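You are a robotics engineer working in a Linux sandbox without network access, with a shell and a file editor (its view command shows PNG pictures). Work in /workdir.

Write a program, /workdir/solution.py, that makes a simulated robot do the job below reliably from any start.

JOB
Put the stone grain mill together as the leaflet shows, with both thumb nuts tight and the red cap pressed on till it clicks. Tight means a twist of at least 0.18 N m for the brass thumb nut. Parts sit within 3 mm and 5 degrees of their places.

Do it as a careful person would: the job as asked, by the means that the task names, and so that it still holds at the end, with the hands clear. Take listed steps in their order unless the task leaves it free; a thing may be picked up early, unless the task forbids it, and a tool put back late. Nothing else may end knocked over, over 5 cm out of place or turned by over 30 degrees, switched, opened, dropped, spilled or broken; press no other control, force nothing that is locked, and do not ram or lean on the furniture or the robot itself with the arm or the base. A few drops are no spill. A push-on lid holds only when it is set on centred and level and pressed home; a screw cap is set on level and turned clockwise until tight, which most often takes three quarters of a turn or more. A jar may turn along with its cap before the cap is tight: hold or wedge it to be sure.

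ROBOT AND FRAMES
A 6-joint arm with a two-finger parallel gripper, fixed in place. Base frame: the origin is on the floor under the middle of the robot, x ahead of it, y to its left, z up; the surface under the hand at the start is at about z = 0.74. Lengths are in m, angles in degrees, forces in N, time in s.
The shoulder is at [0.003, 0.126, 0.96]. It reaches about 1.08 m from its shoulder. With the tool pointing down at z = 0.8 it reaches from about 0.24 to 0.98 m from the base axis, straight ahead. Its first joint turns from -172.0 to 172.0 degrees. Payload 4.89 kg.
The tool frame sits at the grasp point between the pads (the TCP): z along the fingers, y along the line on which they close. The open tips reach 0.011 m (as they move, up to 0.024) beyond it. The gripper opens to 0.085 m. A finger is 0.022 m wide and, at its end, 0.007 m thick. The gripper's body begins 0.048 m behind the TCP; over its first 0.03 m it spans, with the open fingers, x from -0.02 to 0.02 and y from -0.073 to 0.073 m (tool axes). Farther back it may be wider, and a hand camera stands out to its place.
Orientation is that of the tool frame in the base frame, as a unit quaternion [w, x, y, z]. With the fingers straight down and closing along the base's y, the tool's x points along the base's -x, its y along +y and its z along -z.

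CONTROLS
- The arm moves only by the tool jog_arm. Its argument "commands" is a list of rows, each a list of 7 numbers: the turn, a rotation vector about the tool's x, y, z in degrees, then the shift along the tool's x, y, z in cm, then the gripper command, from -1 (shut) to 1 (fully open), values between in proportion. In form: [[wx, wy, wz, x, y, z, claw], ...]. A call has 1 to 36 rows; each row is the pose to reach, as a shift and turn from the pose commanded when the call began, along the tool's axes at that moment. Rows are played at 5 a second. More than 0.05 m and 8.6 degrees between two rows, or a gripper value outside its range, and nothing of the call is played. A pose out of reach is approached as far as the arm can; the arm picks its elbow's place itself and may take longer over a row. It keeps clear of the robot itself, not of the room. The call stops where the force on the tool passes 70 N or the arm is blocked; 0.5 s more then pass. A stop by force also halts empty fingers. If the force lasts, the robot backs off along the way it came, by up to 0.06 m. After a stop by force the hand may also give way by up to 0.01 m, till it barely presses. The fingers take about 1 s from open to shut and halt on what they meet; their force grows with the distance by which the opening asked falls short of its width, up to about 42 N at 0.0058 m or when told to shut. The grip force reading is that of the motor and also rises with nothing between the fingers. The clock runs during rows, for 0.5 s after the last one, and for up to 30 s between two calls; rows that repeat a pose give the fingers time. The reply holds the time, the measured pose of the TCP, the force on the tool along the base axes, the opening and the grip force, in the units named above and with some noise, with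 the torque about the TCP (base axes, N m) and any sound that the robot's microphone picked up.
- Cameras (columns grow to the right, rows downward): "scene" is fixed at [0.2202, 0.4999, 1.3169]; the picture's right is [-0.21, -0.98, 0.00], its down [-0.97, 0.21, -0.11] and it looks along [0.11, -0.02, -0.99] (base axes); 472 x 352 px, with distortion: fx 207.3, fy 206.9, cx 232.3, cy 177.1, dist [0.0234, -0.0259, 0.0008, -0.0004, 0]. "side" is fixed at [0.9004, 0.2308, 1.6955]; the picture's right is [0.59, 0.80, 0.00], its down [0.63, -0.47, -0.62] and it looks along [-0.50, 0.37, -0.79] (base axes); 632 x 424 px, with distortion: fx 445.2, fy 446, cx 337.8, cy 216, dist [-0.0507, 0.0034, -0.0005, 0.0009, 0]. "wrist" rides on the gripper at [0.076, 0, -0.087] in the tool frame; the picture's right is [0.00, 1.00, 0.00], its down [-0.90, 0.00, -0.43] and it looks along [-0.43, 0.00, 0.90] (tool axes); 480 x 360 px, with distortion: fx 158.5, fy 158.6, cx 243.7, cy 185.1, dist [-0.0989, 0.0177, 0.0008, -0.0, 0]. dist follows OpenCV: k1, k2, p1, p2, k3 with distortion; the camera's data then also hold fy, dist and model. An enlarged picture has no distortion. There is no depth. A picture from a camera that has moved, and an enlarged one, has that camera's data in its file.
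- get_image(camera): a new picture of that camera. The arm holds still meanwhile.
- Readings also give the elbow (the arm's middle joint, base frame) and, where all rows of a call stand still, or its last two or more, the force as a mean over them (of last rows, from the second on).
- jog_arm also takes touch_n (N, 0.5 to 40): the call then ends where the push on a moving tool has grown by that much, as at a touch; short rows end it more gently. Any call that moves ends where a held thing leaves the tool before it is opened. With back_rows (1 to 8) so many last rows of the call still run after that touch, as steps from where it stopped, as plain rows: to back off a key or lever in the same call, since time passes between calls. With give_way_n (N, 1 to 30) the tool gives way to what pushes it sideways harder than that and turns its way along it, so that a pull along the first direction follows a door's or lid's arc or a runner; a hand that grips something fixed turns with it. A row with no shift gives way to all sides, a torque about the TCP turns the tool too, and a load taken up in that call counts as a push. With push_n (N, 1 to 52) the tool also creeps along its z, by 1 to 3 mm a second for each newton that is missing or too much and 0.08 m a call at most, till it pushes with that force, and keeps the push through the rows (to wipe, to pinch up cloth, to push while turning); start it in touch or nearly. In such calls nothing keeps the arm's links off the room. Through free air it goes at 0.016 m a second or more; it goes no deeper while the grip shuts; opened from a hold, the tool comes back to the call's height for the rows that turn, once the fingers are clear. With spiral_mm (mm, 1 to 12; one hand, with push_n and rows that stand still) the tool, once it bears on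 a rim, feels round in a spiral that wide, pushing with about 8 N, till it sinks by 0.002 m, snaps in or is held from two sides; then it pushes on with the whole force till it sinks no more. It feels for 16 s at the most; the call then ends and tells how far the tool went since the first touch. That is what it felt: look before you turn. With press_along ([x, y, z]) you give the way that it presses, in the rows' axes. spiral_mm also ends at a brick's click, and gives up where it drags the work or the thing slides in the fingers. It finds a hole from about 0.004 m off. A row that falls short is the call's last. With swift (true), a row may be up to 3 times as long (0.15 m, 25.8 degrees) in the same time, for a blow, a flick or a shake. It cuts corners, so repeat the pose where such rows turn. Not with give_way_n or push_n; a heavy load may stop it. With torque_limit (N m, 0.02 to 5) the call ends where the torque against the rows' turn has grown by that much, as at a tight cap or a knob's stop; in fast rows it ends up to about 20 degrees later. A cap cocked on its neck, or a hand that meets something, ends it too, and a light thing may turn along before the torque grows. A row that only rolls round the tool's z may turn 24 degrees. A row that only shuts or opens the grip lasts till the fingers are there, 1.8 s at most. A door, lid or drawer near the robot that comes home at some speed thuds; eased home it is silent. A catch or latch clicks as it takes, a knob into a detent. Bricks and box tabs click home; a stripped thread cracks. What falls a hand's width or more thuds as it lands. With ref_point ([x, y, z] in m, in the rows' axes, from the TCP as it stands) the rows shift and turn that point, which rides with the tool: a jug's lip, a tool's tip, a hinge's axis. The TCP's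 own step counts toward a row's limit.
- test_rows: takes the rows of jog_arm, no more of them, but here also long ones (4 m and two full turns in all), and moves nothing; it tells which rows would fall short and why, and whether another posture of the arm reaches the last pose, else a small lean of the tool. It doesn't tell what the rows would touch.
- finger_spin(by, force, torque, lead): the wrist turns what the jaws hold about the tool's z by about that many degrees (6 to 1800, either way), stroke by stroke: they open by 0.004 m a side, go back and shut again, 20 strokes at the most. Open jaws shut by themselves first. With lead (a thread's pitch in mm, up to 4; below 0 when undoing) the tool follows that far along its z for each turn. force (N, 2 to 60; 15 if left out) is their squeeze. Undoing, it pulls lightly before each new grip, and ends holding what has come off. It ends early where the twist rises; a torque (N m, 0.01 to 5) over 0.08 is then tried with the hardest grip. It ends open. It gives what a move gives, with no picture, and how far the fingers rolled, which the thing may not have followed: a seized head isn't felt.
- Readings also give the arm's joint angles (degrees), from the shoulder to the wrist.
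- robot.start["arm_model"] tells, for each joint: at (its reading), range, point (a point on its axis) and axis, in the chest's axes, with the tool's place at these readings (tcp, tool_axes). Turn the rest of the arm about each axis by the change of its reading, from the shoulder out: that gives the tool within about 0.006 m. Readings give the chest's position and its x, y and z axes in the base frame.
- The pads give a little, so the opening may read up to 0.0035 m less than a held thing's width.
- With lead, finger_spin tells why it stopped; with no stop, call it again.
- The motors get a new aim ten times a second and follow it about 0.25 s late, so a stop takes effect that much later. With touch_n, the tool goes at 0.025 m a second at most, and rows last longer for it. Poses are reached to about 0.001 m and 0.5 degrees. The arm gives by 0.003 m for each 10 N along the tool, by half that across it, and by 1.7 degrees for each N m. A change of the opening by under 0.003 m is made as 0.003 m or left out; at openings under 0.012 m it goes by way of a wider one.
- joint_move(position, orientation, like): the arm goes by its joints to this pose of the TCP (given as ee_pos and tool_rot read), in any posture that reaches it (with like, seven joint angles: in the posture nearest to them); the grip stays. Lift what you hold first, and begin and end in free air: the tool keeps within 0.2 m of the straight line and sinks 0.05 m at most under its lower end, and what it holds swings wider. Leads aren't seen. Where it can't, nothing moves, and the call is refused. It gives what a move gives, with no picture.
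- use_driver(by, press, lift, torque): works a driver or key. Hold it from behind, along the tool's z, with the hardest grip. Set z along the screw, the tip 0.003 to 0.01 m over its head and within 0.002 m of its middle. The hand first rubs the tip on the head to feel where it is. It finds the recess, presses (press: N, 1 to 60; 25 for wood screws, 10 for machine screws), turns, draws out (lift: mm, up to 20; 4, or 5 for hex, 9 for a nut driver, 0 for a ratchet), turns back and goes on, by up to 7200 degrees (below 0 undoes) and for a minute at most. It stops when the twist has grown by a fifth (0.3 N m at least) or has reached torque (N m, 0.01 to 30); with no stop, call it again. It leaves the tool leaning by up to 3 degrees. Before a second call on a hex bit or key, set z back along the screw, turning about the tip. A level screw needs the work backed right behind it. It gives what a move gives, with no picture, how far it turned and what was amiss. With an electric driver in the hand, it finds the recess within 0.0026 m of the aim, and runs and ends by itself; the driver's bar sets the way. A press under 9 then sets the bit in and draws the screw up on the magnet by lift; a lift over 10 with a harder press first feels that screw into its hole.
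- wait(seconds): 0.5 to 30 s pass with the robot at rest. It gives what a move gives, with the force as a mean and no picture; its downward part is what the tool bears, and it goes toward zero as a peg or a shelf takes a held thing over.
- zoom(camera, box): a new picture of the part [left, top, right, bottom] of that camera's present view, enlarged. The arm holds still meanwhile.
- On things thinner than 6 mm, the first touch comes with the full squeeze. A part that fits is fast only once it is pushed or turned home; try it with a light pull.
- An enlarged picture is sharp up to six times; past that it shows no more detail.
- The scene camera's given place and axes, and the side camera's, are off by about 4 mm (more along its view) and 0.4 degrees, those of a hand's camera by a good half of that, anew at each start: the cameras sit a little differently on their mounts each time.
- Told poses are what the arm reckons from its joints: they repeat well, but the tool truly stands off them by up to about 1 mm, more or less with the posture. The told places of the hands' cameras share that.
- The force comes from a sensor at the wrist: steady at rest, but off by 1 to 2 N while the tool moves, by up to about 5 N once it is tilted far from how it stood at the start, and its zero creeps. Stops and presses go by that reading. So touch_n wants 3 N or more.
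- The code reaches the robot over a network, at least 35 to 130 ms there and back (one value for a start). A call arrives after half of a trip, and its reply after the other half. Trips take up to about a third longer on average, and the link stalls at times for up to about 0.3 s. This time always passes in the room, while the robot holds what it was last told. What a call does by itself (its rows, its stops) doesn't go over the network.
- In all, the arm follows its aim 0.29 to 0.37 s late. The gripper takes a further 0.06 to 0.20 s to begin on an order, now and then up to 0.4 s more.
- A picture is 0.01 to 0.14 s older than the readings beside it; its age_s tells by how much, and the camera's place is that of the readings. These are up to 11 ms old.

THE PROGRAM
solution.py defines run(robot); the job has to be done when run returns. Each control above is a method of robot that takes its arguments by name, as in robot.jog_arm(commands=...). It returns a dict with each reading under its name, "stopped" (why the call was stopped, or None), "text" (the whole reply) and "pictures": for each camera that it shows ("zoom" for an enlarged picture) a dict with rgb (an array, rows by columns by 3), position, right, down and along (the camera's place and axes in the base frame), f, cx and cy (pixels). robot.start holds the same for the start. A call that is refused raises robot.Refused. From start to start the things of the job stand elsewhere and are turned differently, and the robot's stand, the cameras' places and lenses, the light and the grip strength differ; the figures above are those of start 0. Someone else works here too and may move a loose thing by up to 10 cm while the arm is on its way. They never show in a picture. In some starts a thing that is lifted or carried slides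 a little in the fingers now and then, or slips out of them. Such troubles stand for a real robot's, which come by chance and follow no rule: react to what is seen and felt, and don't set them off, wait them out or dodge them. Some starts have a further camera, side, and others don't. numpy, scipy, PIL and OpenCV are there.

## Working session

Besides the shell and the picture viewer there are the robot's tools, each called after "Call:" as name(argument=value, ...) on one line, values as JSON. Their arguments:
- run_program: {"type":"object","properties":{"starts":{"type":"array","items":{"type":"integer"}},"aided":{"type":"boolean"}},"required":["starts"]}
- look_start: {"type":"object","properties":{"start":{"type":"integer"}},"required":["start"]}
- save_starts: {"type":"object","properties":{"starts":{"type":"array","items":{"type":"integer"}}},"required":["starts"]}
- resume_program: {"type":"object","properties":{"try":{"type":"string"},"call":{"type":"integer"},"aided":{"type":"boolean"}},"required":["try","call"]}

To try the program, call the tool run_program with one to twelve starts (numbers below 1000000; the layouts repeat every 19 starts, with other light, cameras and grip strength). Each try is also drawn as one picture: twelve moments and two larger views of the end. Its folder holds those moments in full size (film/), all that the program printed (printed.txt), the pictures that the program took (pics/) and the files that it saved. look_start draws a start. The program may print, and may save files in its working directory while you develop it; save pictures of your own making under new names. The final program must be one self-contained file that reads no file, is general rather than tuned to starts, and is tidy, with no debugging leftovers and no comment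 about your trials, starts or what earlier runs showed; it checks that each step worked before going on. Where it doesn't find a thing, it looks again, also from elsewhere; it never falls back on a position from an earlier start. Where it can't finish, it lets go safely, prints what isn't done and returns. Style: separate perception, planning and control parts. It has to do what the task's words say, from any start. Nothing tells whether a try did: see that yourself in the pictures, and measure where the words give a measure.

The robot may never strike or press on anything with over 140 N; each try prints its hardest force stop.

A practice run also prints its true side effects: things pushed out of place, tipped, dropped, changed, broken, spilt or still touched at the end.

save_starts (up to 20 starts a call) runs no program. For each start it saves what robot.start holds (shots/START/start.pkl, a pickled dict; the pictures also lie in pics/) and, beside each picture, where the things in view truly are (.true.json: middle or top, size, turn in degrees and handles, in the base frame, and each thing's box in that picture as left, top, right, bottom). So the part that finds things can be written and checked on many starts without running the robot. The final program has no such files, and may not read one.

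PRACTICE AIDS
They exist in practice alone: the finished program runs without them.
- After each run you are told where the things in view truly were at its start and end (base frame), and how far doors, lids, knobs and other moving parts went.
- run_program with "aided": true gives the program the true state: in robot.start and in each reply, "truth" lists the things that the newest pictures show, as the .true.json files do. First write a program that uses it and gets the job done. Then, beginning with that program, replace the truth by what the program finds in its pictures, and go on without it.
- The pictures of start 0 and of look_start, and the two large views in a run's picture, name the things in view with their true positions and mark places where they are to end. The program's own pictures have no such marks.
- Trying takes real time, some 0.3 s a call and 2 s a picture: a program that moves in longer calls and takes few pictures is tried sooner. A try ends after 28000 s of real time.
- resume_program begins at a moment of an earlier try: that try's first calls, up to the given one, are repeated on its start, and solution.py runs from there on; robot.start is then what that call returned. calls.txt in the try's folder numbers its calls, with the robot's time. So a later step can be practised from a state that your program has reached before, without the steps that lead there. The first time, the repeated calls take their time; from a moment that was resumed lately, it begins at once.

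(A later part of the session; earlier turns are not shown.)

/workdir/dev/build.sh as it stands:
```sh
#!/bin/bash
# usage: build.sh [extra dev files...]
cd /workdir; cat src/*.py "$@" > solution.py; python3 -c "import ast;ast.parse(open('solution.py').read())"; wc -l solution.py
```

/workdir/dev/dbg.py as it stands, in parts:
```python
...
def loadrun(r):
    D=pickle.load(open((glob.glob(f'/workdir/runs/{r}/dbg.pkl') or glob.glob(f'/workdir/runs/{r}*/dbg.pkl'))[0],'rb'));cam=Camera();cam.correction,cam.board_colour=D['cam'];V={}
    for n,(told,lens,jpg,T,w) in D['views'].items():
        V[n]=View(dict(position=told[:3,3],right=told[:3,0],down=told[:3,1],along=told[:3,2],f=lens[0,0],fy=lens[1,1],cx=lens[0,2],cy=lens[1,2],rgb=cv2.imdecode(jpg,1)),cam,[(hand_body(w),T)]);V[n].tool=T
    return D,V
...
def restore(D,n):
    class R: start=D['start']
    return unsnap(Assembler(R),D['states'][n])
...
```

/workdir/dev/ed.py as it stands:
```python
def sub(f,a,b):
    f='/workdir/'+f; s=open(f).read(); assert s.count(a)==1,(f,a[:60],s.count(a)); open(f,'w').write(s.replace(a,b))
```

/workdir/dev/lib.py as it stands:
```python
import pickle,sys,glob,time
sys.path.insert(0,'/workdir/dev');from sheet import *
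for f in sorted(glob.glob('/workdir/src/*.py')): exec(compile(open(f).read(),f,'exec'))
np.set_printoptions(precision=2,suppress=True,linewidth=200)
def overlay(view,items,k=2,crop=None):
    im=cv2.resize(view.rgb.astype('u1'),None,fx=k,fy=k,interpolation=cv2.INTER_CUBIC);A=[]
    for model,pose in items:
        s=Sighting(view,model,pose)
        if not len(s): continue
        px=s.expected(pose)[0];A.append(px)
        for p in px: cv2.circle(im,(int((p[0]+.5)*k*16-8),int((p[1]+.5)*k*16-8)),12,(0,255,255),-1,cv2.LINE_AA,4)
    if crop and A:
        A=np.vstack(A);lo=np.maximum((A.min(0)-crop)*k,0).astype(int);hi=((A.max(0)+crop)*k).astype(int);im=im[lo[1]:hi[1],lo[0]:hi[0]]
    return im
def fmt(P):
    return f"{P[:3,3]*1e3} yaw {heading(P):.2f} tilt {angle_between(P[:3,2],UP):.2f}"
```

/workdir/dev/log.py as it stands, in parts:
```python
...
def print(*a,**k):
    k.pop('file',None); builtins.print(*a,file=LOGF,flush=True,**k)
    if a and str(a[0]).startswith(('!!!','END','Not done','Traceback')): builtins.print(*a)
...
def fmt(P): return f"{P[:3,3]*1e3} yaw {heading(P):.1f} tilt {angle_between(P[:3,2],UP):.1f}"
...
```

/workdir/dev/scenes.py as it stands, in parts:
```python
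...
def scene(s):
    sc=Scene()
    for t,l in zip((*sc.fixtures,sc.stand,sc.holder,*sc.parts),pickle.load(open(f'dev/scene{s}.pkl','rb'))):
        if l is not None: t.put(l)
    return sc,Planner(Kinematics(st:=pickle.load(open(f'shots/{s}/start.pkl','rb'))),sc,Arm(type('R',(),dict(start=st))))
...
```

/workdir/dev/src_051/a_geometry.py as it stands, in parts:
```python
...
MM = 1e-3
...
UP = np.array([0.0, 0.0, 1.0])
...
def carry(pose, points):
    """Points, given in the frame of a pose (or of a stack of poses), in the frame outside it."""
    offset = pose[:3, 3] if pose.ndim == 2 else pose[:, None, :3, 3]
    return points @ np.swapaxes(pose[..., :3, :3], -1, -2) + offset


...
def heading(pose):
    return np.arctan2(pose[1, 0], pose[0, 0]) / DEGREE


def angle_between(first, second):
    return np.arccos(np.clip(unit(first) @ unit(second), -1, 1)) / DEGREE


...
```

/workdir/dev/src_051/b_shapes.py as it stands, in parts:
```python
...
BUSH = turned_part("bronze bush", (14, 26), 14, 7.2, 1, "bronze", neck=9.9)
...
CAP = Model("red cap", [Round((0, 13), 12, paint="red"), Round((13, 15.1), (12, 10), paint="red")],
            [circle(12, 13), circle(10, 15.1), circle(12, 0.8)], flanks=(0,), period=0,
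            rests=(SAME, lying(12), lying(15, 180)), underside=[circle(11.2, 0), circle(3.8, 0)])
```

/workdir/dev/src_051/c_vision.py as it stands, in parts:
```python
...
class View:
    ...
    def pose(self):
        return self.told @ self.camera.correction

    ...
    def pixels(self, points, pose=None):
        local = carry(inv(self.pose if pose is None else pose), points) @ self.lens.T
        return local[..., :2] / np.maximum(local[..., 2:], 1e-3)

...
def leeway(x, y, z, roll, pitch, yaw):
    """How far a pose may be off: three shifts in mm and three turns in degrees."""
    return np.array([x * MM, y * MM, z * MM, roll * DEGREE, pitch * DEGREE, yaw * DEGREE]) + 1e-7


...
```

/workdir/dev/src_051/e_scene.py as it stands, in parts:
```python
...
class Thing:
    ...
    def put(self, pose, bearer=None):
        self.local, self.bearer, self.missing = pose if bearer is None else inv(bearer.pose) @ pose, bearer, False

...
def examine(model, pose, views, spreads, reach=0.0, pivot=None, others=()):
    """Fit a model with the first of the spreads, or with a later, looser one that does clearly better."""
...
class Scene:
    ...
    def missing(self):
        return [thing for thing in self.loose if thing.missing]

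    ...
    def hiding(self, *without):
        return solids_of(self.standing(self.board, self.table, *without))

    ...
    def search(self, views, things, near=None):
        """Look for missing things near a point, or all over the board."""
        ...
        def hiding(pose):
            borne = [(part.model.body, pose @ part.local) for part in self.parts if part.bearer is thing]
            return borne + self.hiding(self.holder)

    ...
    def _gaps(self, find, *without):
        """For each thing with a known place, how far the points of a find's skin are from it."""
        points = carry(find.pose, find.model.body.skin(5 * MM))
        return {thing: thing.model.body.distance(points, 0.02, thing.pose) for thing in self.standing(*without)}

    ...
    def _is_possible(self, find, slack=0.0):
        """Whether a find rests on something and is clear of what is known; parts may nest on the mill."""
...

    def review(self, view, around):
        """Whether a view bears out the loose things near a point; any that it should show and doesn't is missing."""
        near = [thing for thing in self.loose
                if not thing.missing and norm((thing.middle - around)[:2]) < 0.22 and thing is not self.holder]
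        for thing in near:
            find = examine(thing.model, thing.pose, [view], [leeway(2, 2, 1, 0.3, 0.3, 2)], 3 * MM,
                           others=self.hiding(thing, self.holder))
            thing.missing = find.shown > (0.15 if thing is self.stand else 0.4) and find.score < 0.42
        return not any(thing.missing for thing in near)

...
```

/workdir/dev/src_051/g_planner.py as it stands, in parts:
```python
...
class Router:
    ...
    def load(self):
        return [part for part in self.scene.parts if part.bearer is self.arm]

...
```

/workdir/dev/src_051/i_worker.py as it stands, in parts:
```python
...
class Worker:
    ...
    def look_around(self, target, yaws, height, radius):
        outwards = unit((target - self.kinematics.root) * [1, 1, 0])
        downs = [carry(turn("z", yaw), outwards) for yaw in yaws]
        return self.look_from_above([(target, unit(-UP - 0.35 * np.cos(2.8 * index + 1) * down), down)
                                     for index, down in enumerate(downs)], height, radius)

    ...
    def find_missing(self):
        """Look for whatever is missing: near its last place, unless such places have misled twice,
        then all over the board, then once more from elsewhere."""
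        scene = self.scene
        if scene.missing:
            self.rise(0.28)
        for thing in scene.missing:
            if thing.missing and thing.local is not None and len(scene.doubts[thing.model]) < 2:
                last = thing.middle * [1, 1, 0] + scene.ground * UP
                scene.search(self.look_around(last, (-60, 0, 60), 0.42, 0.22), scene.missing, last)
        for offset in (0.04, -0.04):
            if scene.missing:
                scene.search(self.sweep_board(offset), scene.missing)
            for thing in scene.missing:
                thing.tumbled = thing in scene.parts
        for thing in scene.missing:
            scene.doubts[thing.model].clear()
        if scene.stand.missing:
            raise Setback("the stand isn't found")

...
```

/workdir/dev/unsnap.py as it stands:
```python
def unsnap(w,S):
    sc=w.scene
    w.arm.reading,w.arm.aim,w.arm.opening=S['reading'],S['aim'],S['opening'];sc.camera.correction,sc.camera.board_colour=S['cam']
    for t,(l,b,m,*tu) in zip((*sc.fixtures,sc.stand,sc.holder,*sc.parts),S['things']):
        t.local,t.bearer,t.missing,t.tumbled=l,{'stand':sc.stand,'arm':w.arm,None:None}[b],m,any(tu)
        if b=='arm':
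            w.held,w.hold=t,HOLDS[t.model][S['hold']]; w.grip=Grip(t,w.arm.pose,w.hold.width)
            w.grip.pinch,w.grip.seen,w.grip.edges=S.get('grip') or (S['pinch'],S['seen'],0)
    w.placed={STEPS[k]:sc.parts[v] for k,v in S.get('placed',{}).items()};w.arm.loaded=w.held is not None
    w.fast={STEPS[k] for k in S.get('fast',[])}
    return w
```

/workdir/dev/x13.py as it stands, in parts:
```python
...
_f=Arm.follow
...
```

```bash
cd /workdir && python3 dev/dbg.py 052_start240 104-137 && cp m1.png m2.png; python3 dev/dbg.py 052_start241 55-70 && cp m1.png m3.png;  python3 dev/dbg.py 052_start235 690-706
```

```text
(no output)
```

```bash
cd /workdir && dev/build.sh && cat > dev/t213.py <<'EOF'
exec(open('/workdir/dev/bench.py').read().split("\nif __name__")[0])
cv2.setNumThreads(1)
k=int(sys.argv[1]); B=pickle.load(open('/workdir/dev/bench.pkl','rb'))
if k==0: B=[(dict(run='052_start240',n=104,name='bronze bush'),np.array([.33,.64,.765]),180,None)]+B
last_run=None;N=0
for i,(c,P,tilt,ns) in enumerate(B):
    if (i>=len(B)//2)!=k: continue
    if c['run']!=last_run: D,V=loadrun(c['run']); last_run=c['run']
    S=restore(D,c['n']).scene; ns=ns or [n for n in sorted(V) if n>c['n']][:3]; vs=[V[n] for n in ns]
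    th=[t for t in S.missing if t.model.name==c['name']][0];last=th.middle*[1,1,0]+S.ground*UP
    M=set(S.missing); S.review(vs[1],last); new=[t for t in S.missing if t not in M]; N+=1
    if new:
        was=[t.middle for t in new]; t0=time.time()
        if c['run']=='052_start240': S.search(vs,S.missing,last); print(th.missing,th.middle)
        else: S.search(vs,new,last)
        print(i,c['run'],c['name'],[(t.model.name,'dist to fallen %.0f'%(norm((w-P)[:2])*1e3),'MISSING' if t.missing else 'moved %.0f'%(norm(t.middle-w)*1e3)) for t,w in zip(new,was)],flush=True)
print(N,'cases')
EOF
(timeout 170 python3 dev/t213.py 0 > /tmp/c0.txt 2>&1 & timeout 170 python3 dev/t213.py 1 > /tmp/c1.txt 2>&1; wait); cat /tmp/c0.txt /tmp/c1.txt
```

```text
2502 solution.py
34 031_start125 bridge bar [('sleeve', 'dist to fallen 34', 'moved 24')]
78 043_start209 runner stone [('sleeve', 'dist to fallen 41', 'MISSING')]
82 cases
82 cases
```

View /workdir/m2.png

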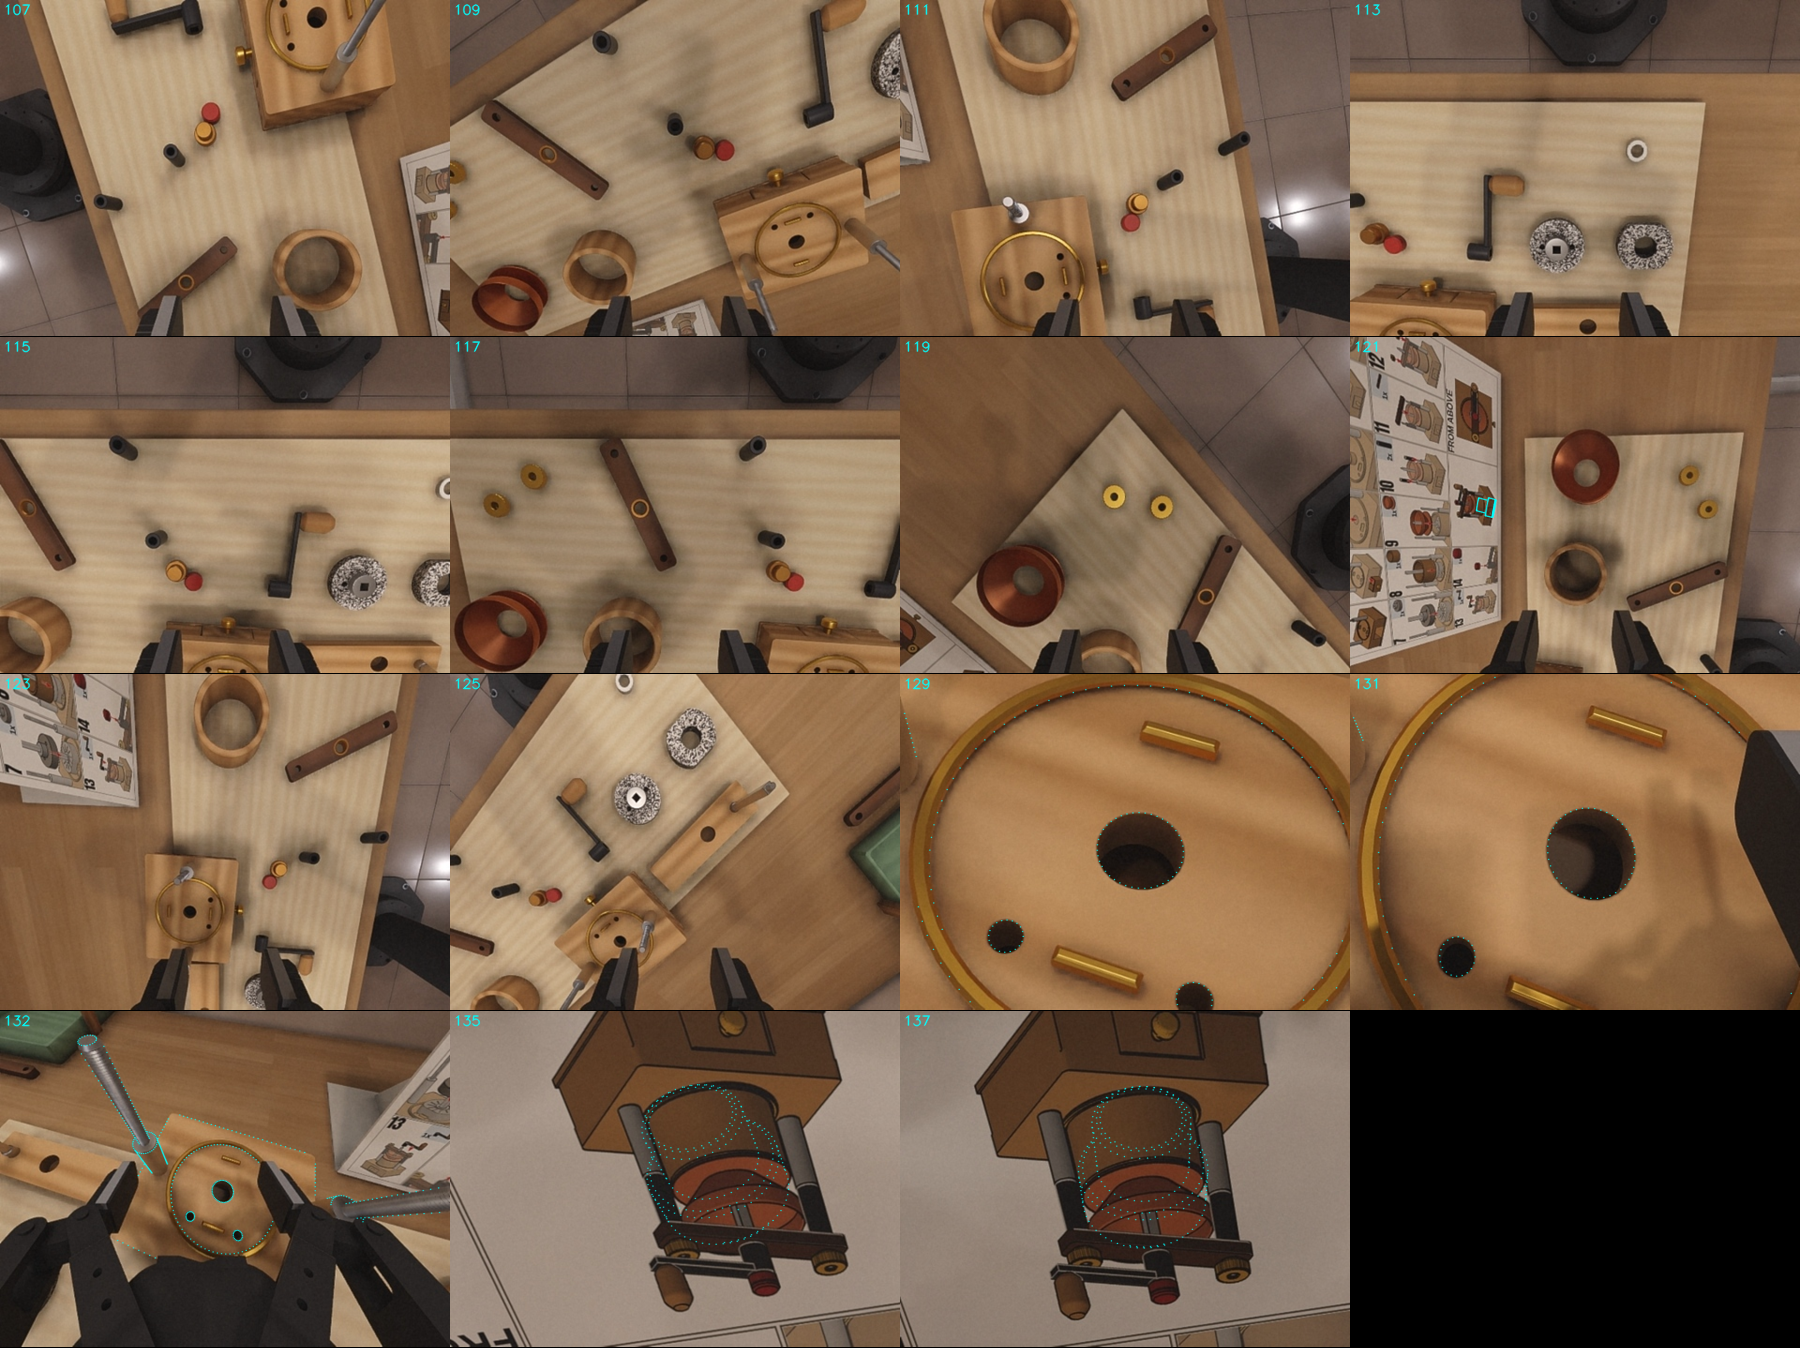

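```bash
cd /workdir && cat > dev/t214.py <<'EOF'
exec(open('/workdir/dev/bench.py').read().split("\nif __name__")[0])
D,V=loadrun('052_start240');S=restore(D,104).scene;P=np.array([.33,.64,.765]);vs=[V[n] for n in (107,109,111)]
th=S.missing[0];last=th.middle*[1,1,0]+S.ground*UP
cap=[t for t in S.parts if t.model is CAP][0];print(cap.middle)
for v in vs:
    f=examine(CAP,cap.pose,[v],[leeway(2,2,1,.3,.3,2)],3*MM,others=S.hiding(cap,S.holder));print('cap',f[2:],f.score,fmt(f.pose))
f=examine(CAP,cap.pose,vs,S.RESTING[:1],12*MM,others=S.hiding(cap,S.holder));print('cap',f[2:],f.score,fmt(f.pose))
F=[];_f=S._finds
def g(*a):
    r=_f(*a);F.extend(r);return r
S._finds=g;S.search(vs,[th],last)
for f in sorted(F,key=lambda f:-f.score)[:6]:
    print(f"{f.edges:.2f} {f.paint:.2f} {f.shown:.2f}",S._is_possible(f),carry(f.pose,BUSH.body.middle)*1e3,angle_between(f.pose[:3,2],UP),[(t.model.name,round(G.min()*1e3,1),round(np.mean(G<0),2)) for t,G in S._gaps(f).items() if G.min()<.003])
ims=[]
for n in (107,109,111,115,117,123):
    v=V[n];p=v.pixels(P[None])[0].astype(int);c=cv2.copyMakeBorder(v.rgb.astype('u1'),40,40,40,40,0)[p[1]:p[1]+80,p[0]:p[0]+80]; ims.append(cv2.resize(c,(300,300),interpolation=cv2.INTER_CUBIC))
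cv2.imwrite('m1.png',np.hstack(ims)[...,::-1])
EOF
python3 dev/t214.py
```

```text
[0.32 0.65 0.76]
cap (0.8104293364790767, np.float64(0.5013265968710315), 0.9432624113475178) 0.9608273155403861 [307.3  651.79 754.  ] yaw -5.07 tilt 0.13
cap (0.7581538515630625, np.float64(0.5700253583689707), 0.950354609929078) 0.9291614590737537 [307.32 651.6  753.26] yaw -5.23 tilt 0.20
cap (0.29377378811097665, np.float64(0.5485700242188388), 0.950354609929078) 0.4583447953766283 [313.7  652.07 753.05] yaw -5.10 tilt 0.17
cap (0.7830533411643502, np.float64(0.5729709888007238), 0.950354609929078) 0.9549446378045674 [307.37 651.81 753.4 ] yaw -5.18 tilt 0.23
0.76 0.73 1.04 False [329.06 638.17 765.89] 177.20314626381077 [('board', np.float64(1.9), np.float64(0.0)), ('red cap', np.float64(-5.1), np.float64(0.19))]
0.76 0.73 1.01 False [328.95 638.4  766.1 ] 176.09549604355635 [('board', np.float64(1.9), np.float64(0.0)), ('red cap', np.float64(-5.6), np.float64(0.22))]
0.75 0.73 1.01 False [328.95 638.33 766.11] 176.04059338342114 [('board', np.float64(1.9), np.float64(0.0)), ('red cap', np.float64(-5.6), np.float64(0.21))]
0.75 0.73 1.01 False [328.95 638.36 766.02] 176.25302437676442 [('board', np.float64(1.9), np.float64(0.0)), ('red cap', np.float64(-5.5), np.float64(0.18))]
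0.74 0.72 1.04 False [329.33 638.07 765.78] 179.74538647844153 [('board', np.float64(2.4), np.float64(0.0)), ('red cap', np.float64(-5.0), np.float64(0.14))]
0.74 0.72 1.11 False [329.62 638.13 769.4 ] 179.77939097267264 [('red cap', np.float64(-5.0), np.float64(0.13))]
```

View /workdir/m1.png

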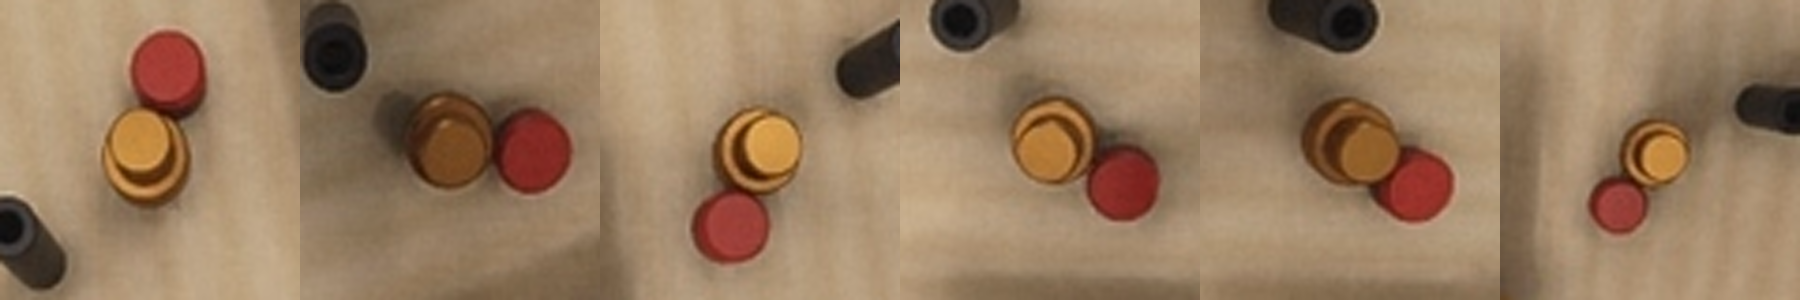

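```bash
cd /workdir && cat > /tmp/p3.py <<'EOF'
exec(open('/workdir/dev/ed.py').read())
sub('src/e_scene.py','''    def review(self, view, around):
        """Whether a view bears out the loose things near a point; any that it should show and doesn't is missing."""
        near = [thing for thing in self.loose
                if not thing.missing and norm((thing.middle - around)[:2]) < 0.22 and thing is not self.holder]
        for thing in near:
''','''    def _near(self, point):
        return [thing for thing in self.loose
                if not thing.missing and norm((thing.middle - point)[:2]) < 0.22 and thing is not self.holder]

    def refit_nudged(self, views, around):
        """Correct the poses of those loose parts near a point that plainly aren't quite where they were."""
        for part in [thing for thing in self._near(around) if thing is not self.stand]:
            still, moved = (examine(part.model, part.pose, views, [spread], reach, others=self.hiding(part, self.holder))
                            for spread, reach in ((leeway(*[0.2] * 6), 0.0), (self.RESTING[0], 12 * MM)))
            if moved.sure and moved.edges > still.edges + 0.2:
                part.put(moved.pose)

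    def review(self, view, around):
        """Whether a view bears out the loose things near a point; any that it should show and doesn't is missing."""
        near = self._near(around)
        for thing in near:
''')
sub('src/i_worker.py','''                scene.search(self.look_around(last, (-60, 0, 60), 0.42, 0.22), scene.missing, last)
''','''                views = self.look_around(last, (-60, 0, 60), 0.42, 0.22)
                scene.refit_nudged(views, last)
                scene.search(views, scene.missing, last)
''')
EOF
python3 /tmp/p3.py && dev/build.sh && awk 'length>120' src/*.py; cat > dev/t213.py <<'EOF'
exec(open('/workdir/dev/bench.py').read().split("\nif __name__")[0])
cv2.setNumThreads(1)
k=int(sys.argv[1]); B=pickle.load(open('/workdir/dev/bench.pkl','rb'))
B=[(dict(run='052_start240',n=104,name='bronze bush'),np.array([.33,.64,.765]),180,None)]+B
last_run=None;N=0;T=0
for i,(c,P,tilt,ns) in enumerate(B):
    if (i>=len(B)//2)!=k: continue
    if c['run']!=last_run: D,V=loadrun(c['run']); last_run=c['run']
    S=restore(D,c['n']).scene; ns=ns or [n for n in sorted(V) if n>c['n']][:3]; vs=[V[n] for n in ns]
    th=[t for t in S.missing if t.model.name==c['name']][0];last=th.middle*[1,1,0]+S.ground*UP
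    was={t:t.pose for t in S._near(last)}; N+=len(was); t0=time.time(); S.refit_nudged(vs,last); T+=time.time()-t0
    for t,w in was.items():
        m=carry(w,t.model.body.middle)
        if norm(t.pose-w)>1e-9: print(i,c['run'],c['name'],t.model.name,'dist to fallen %.0f'%(norm((m-P)[:2])*1e3),'moved',(t.middle-m)*1e3,'yaw %.1f'%(heading(t.pose)-heading(w)),flush=True)
    if i==0: S.search(vs,S.missing,last); print(th.missing,th.middle)
print(N,'things',T)
EOF
(timeout 200 python3 dev/t213.py 0 > /tmp/c0.txt 2>&1 & timeout 200 python3 dev/t213.py 1 > /tmp/c1.txt 2>&1; wait); cat /tmp/c0.txt /tmp/c1.txt
```

```text
2515 solution.py
            still, moved = (examine(part.model, part.pose, views, [spread], reach, others=self.hiding(part, self.holder))
0 052_start240 bronze bush red cap dist to fallen 16 moved [-10.16   1.08   0.28] yaw -0.1
False [0.33 0.64 0.77]
225 things 36.50365233421326
252 things 41.06598448753357
```

```bash
cd /workdir && cat > /tmp/p4.py <<'EOF'
exec(open('/workdir/dev/ed.py').read())
sub('src/e_scene.py','''            still, moved = (examine(part.model, part.pose, views, [spread], reach, others=self.hiding(part, self.holder))
                            for spread, reach in ((leeway(*[0.2] * 6), 0.0), (self.RESTING[0], 12 * MM)))
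''','''            others = self.hiding(part, self.holder)
            still = examine(part.model, part.pose, views, [leeway(0.2, 0.2, 0.2, 0.2, 0.2, 0.2)], others=others)
            moved = examine(part.model, part.pose, views, self.RESTING[:1], 12 * MM, others=others)
''')
EOF
python3 /tmp/p4.py && dev/build.sh && awk 'length>120' src/*.py; rm -rf dev/src_053; cp -r src dev/src_053
sed -i 's/^for i,(c,P,tilt,ns) in enumerate(B):/for i,(c,P,tilt,ns) in enumerate(B[:2]):/' dev/t213.py; python3 dev/t213.py 0
grep -n -i "truth\|open(\|pickle\|debug\|TODO\|start [0-9]\|trial\|FORCED" solution.py; grep -n "print(" solution.py; head -12 solution.py; tail -3 solution.py; python3 -c "
import importlib.util as u; s=u.spec_from_file_location('s','/workdir/solution.py'); m=u.module_from_spec(s); s.loader.exec_module(m); print(m.run)"
```

```text
2516 solution.py
0 052_start240 bronze bush red cap dist to fallen 16 moved [-10.16   1.08   0.28] yaw -0.1
False [0.33 0.64 0.77]
12 things 1.9854767322540283
2013:                    print(f"Trying again: {self.setback}.")
2508:            print(f"Not done: {', '.join(step.model.name for step in steps)}; {setback}.")
2512:            print(f"Not done: drawing the hand back; {setback}.")
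"""Puts the stone grain mill together, step by step as its leaflet shows."""
from collections import defaultdict, namedtuple
from functools import cached_property, lru_cache

import cv2
import numpy as np
from numpy.linalg import inv, norm
from scipy.ndimage import gaussian_filter1d
from scipy.spatial.transform import Rotation

# ======================================================================================
# Geometry: poses and simple solids

def run(robot):
    Assembler(robot).assemble()
<function run at 0x7f3b65f182c0>
```

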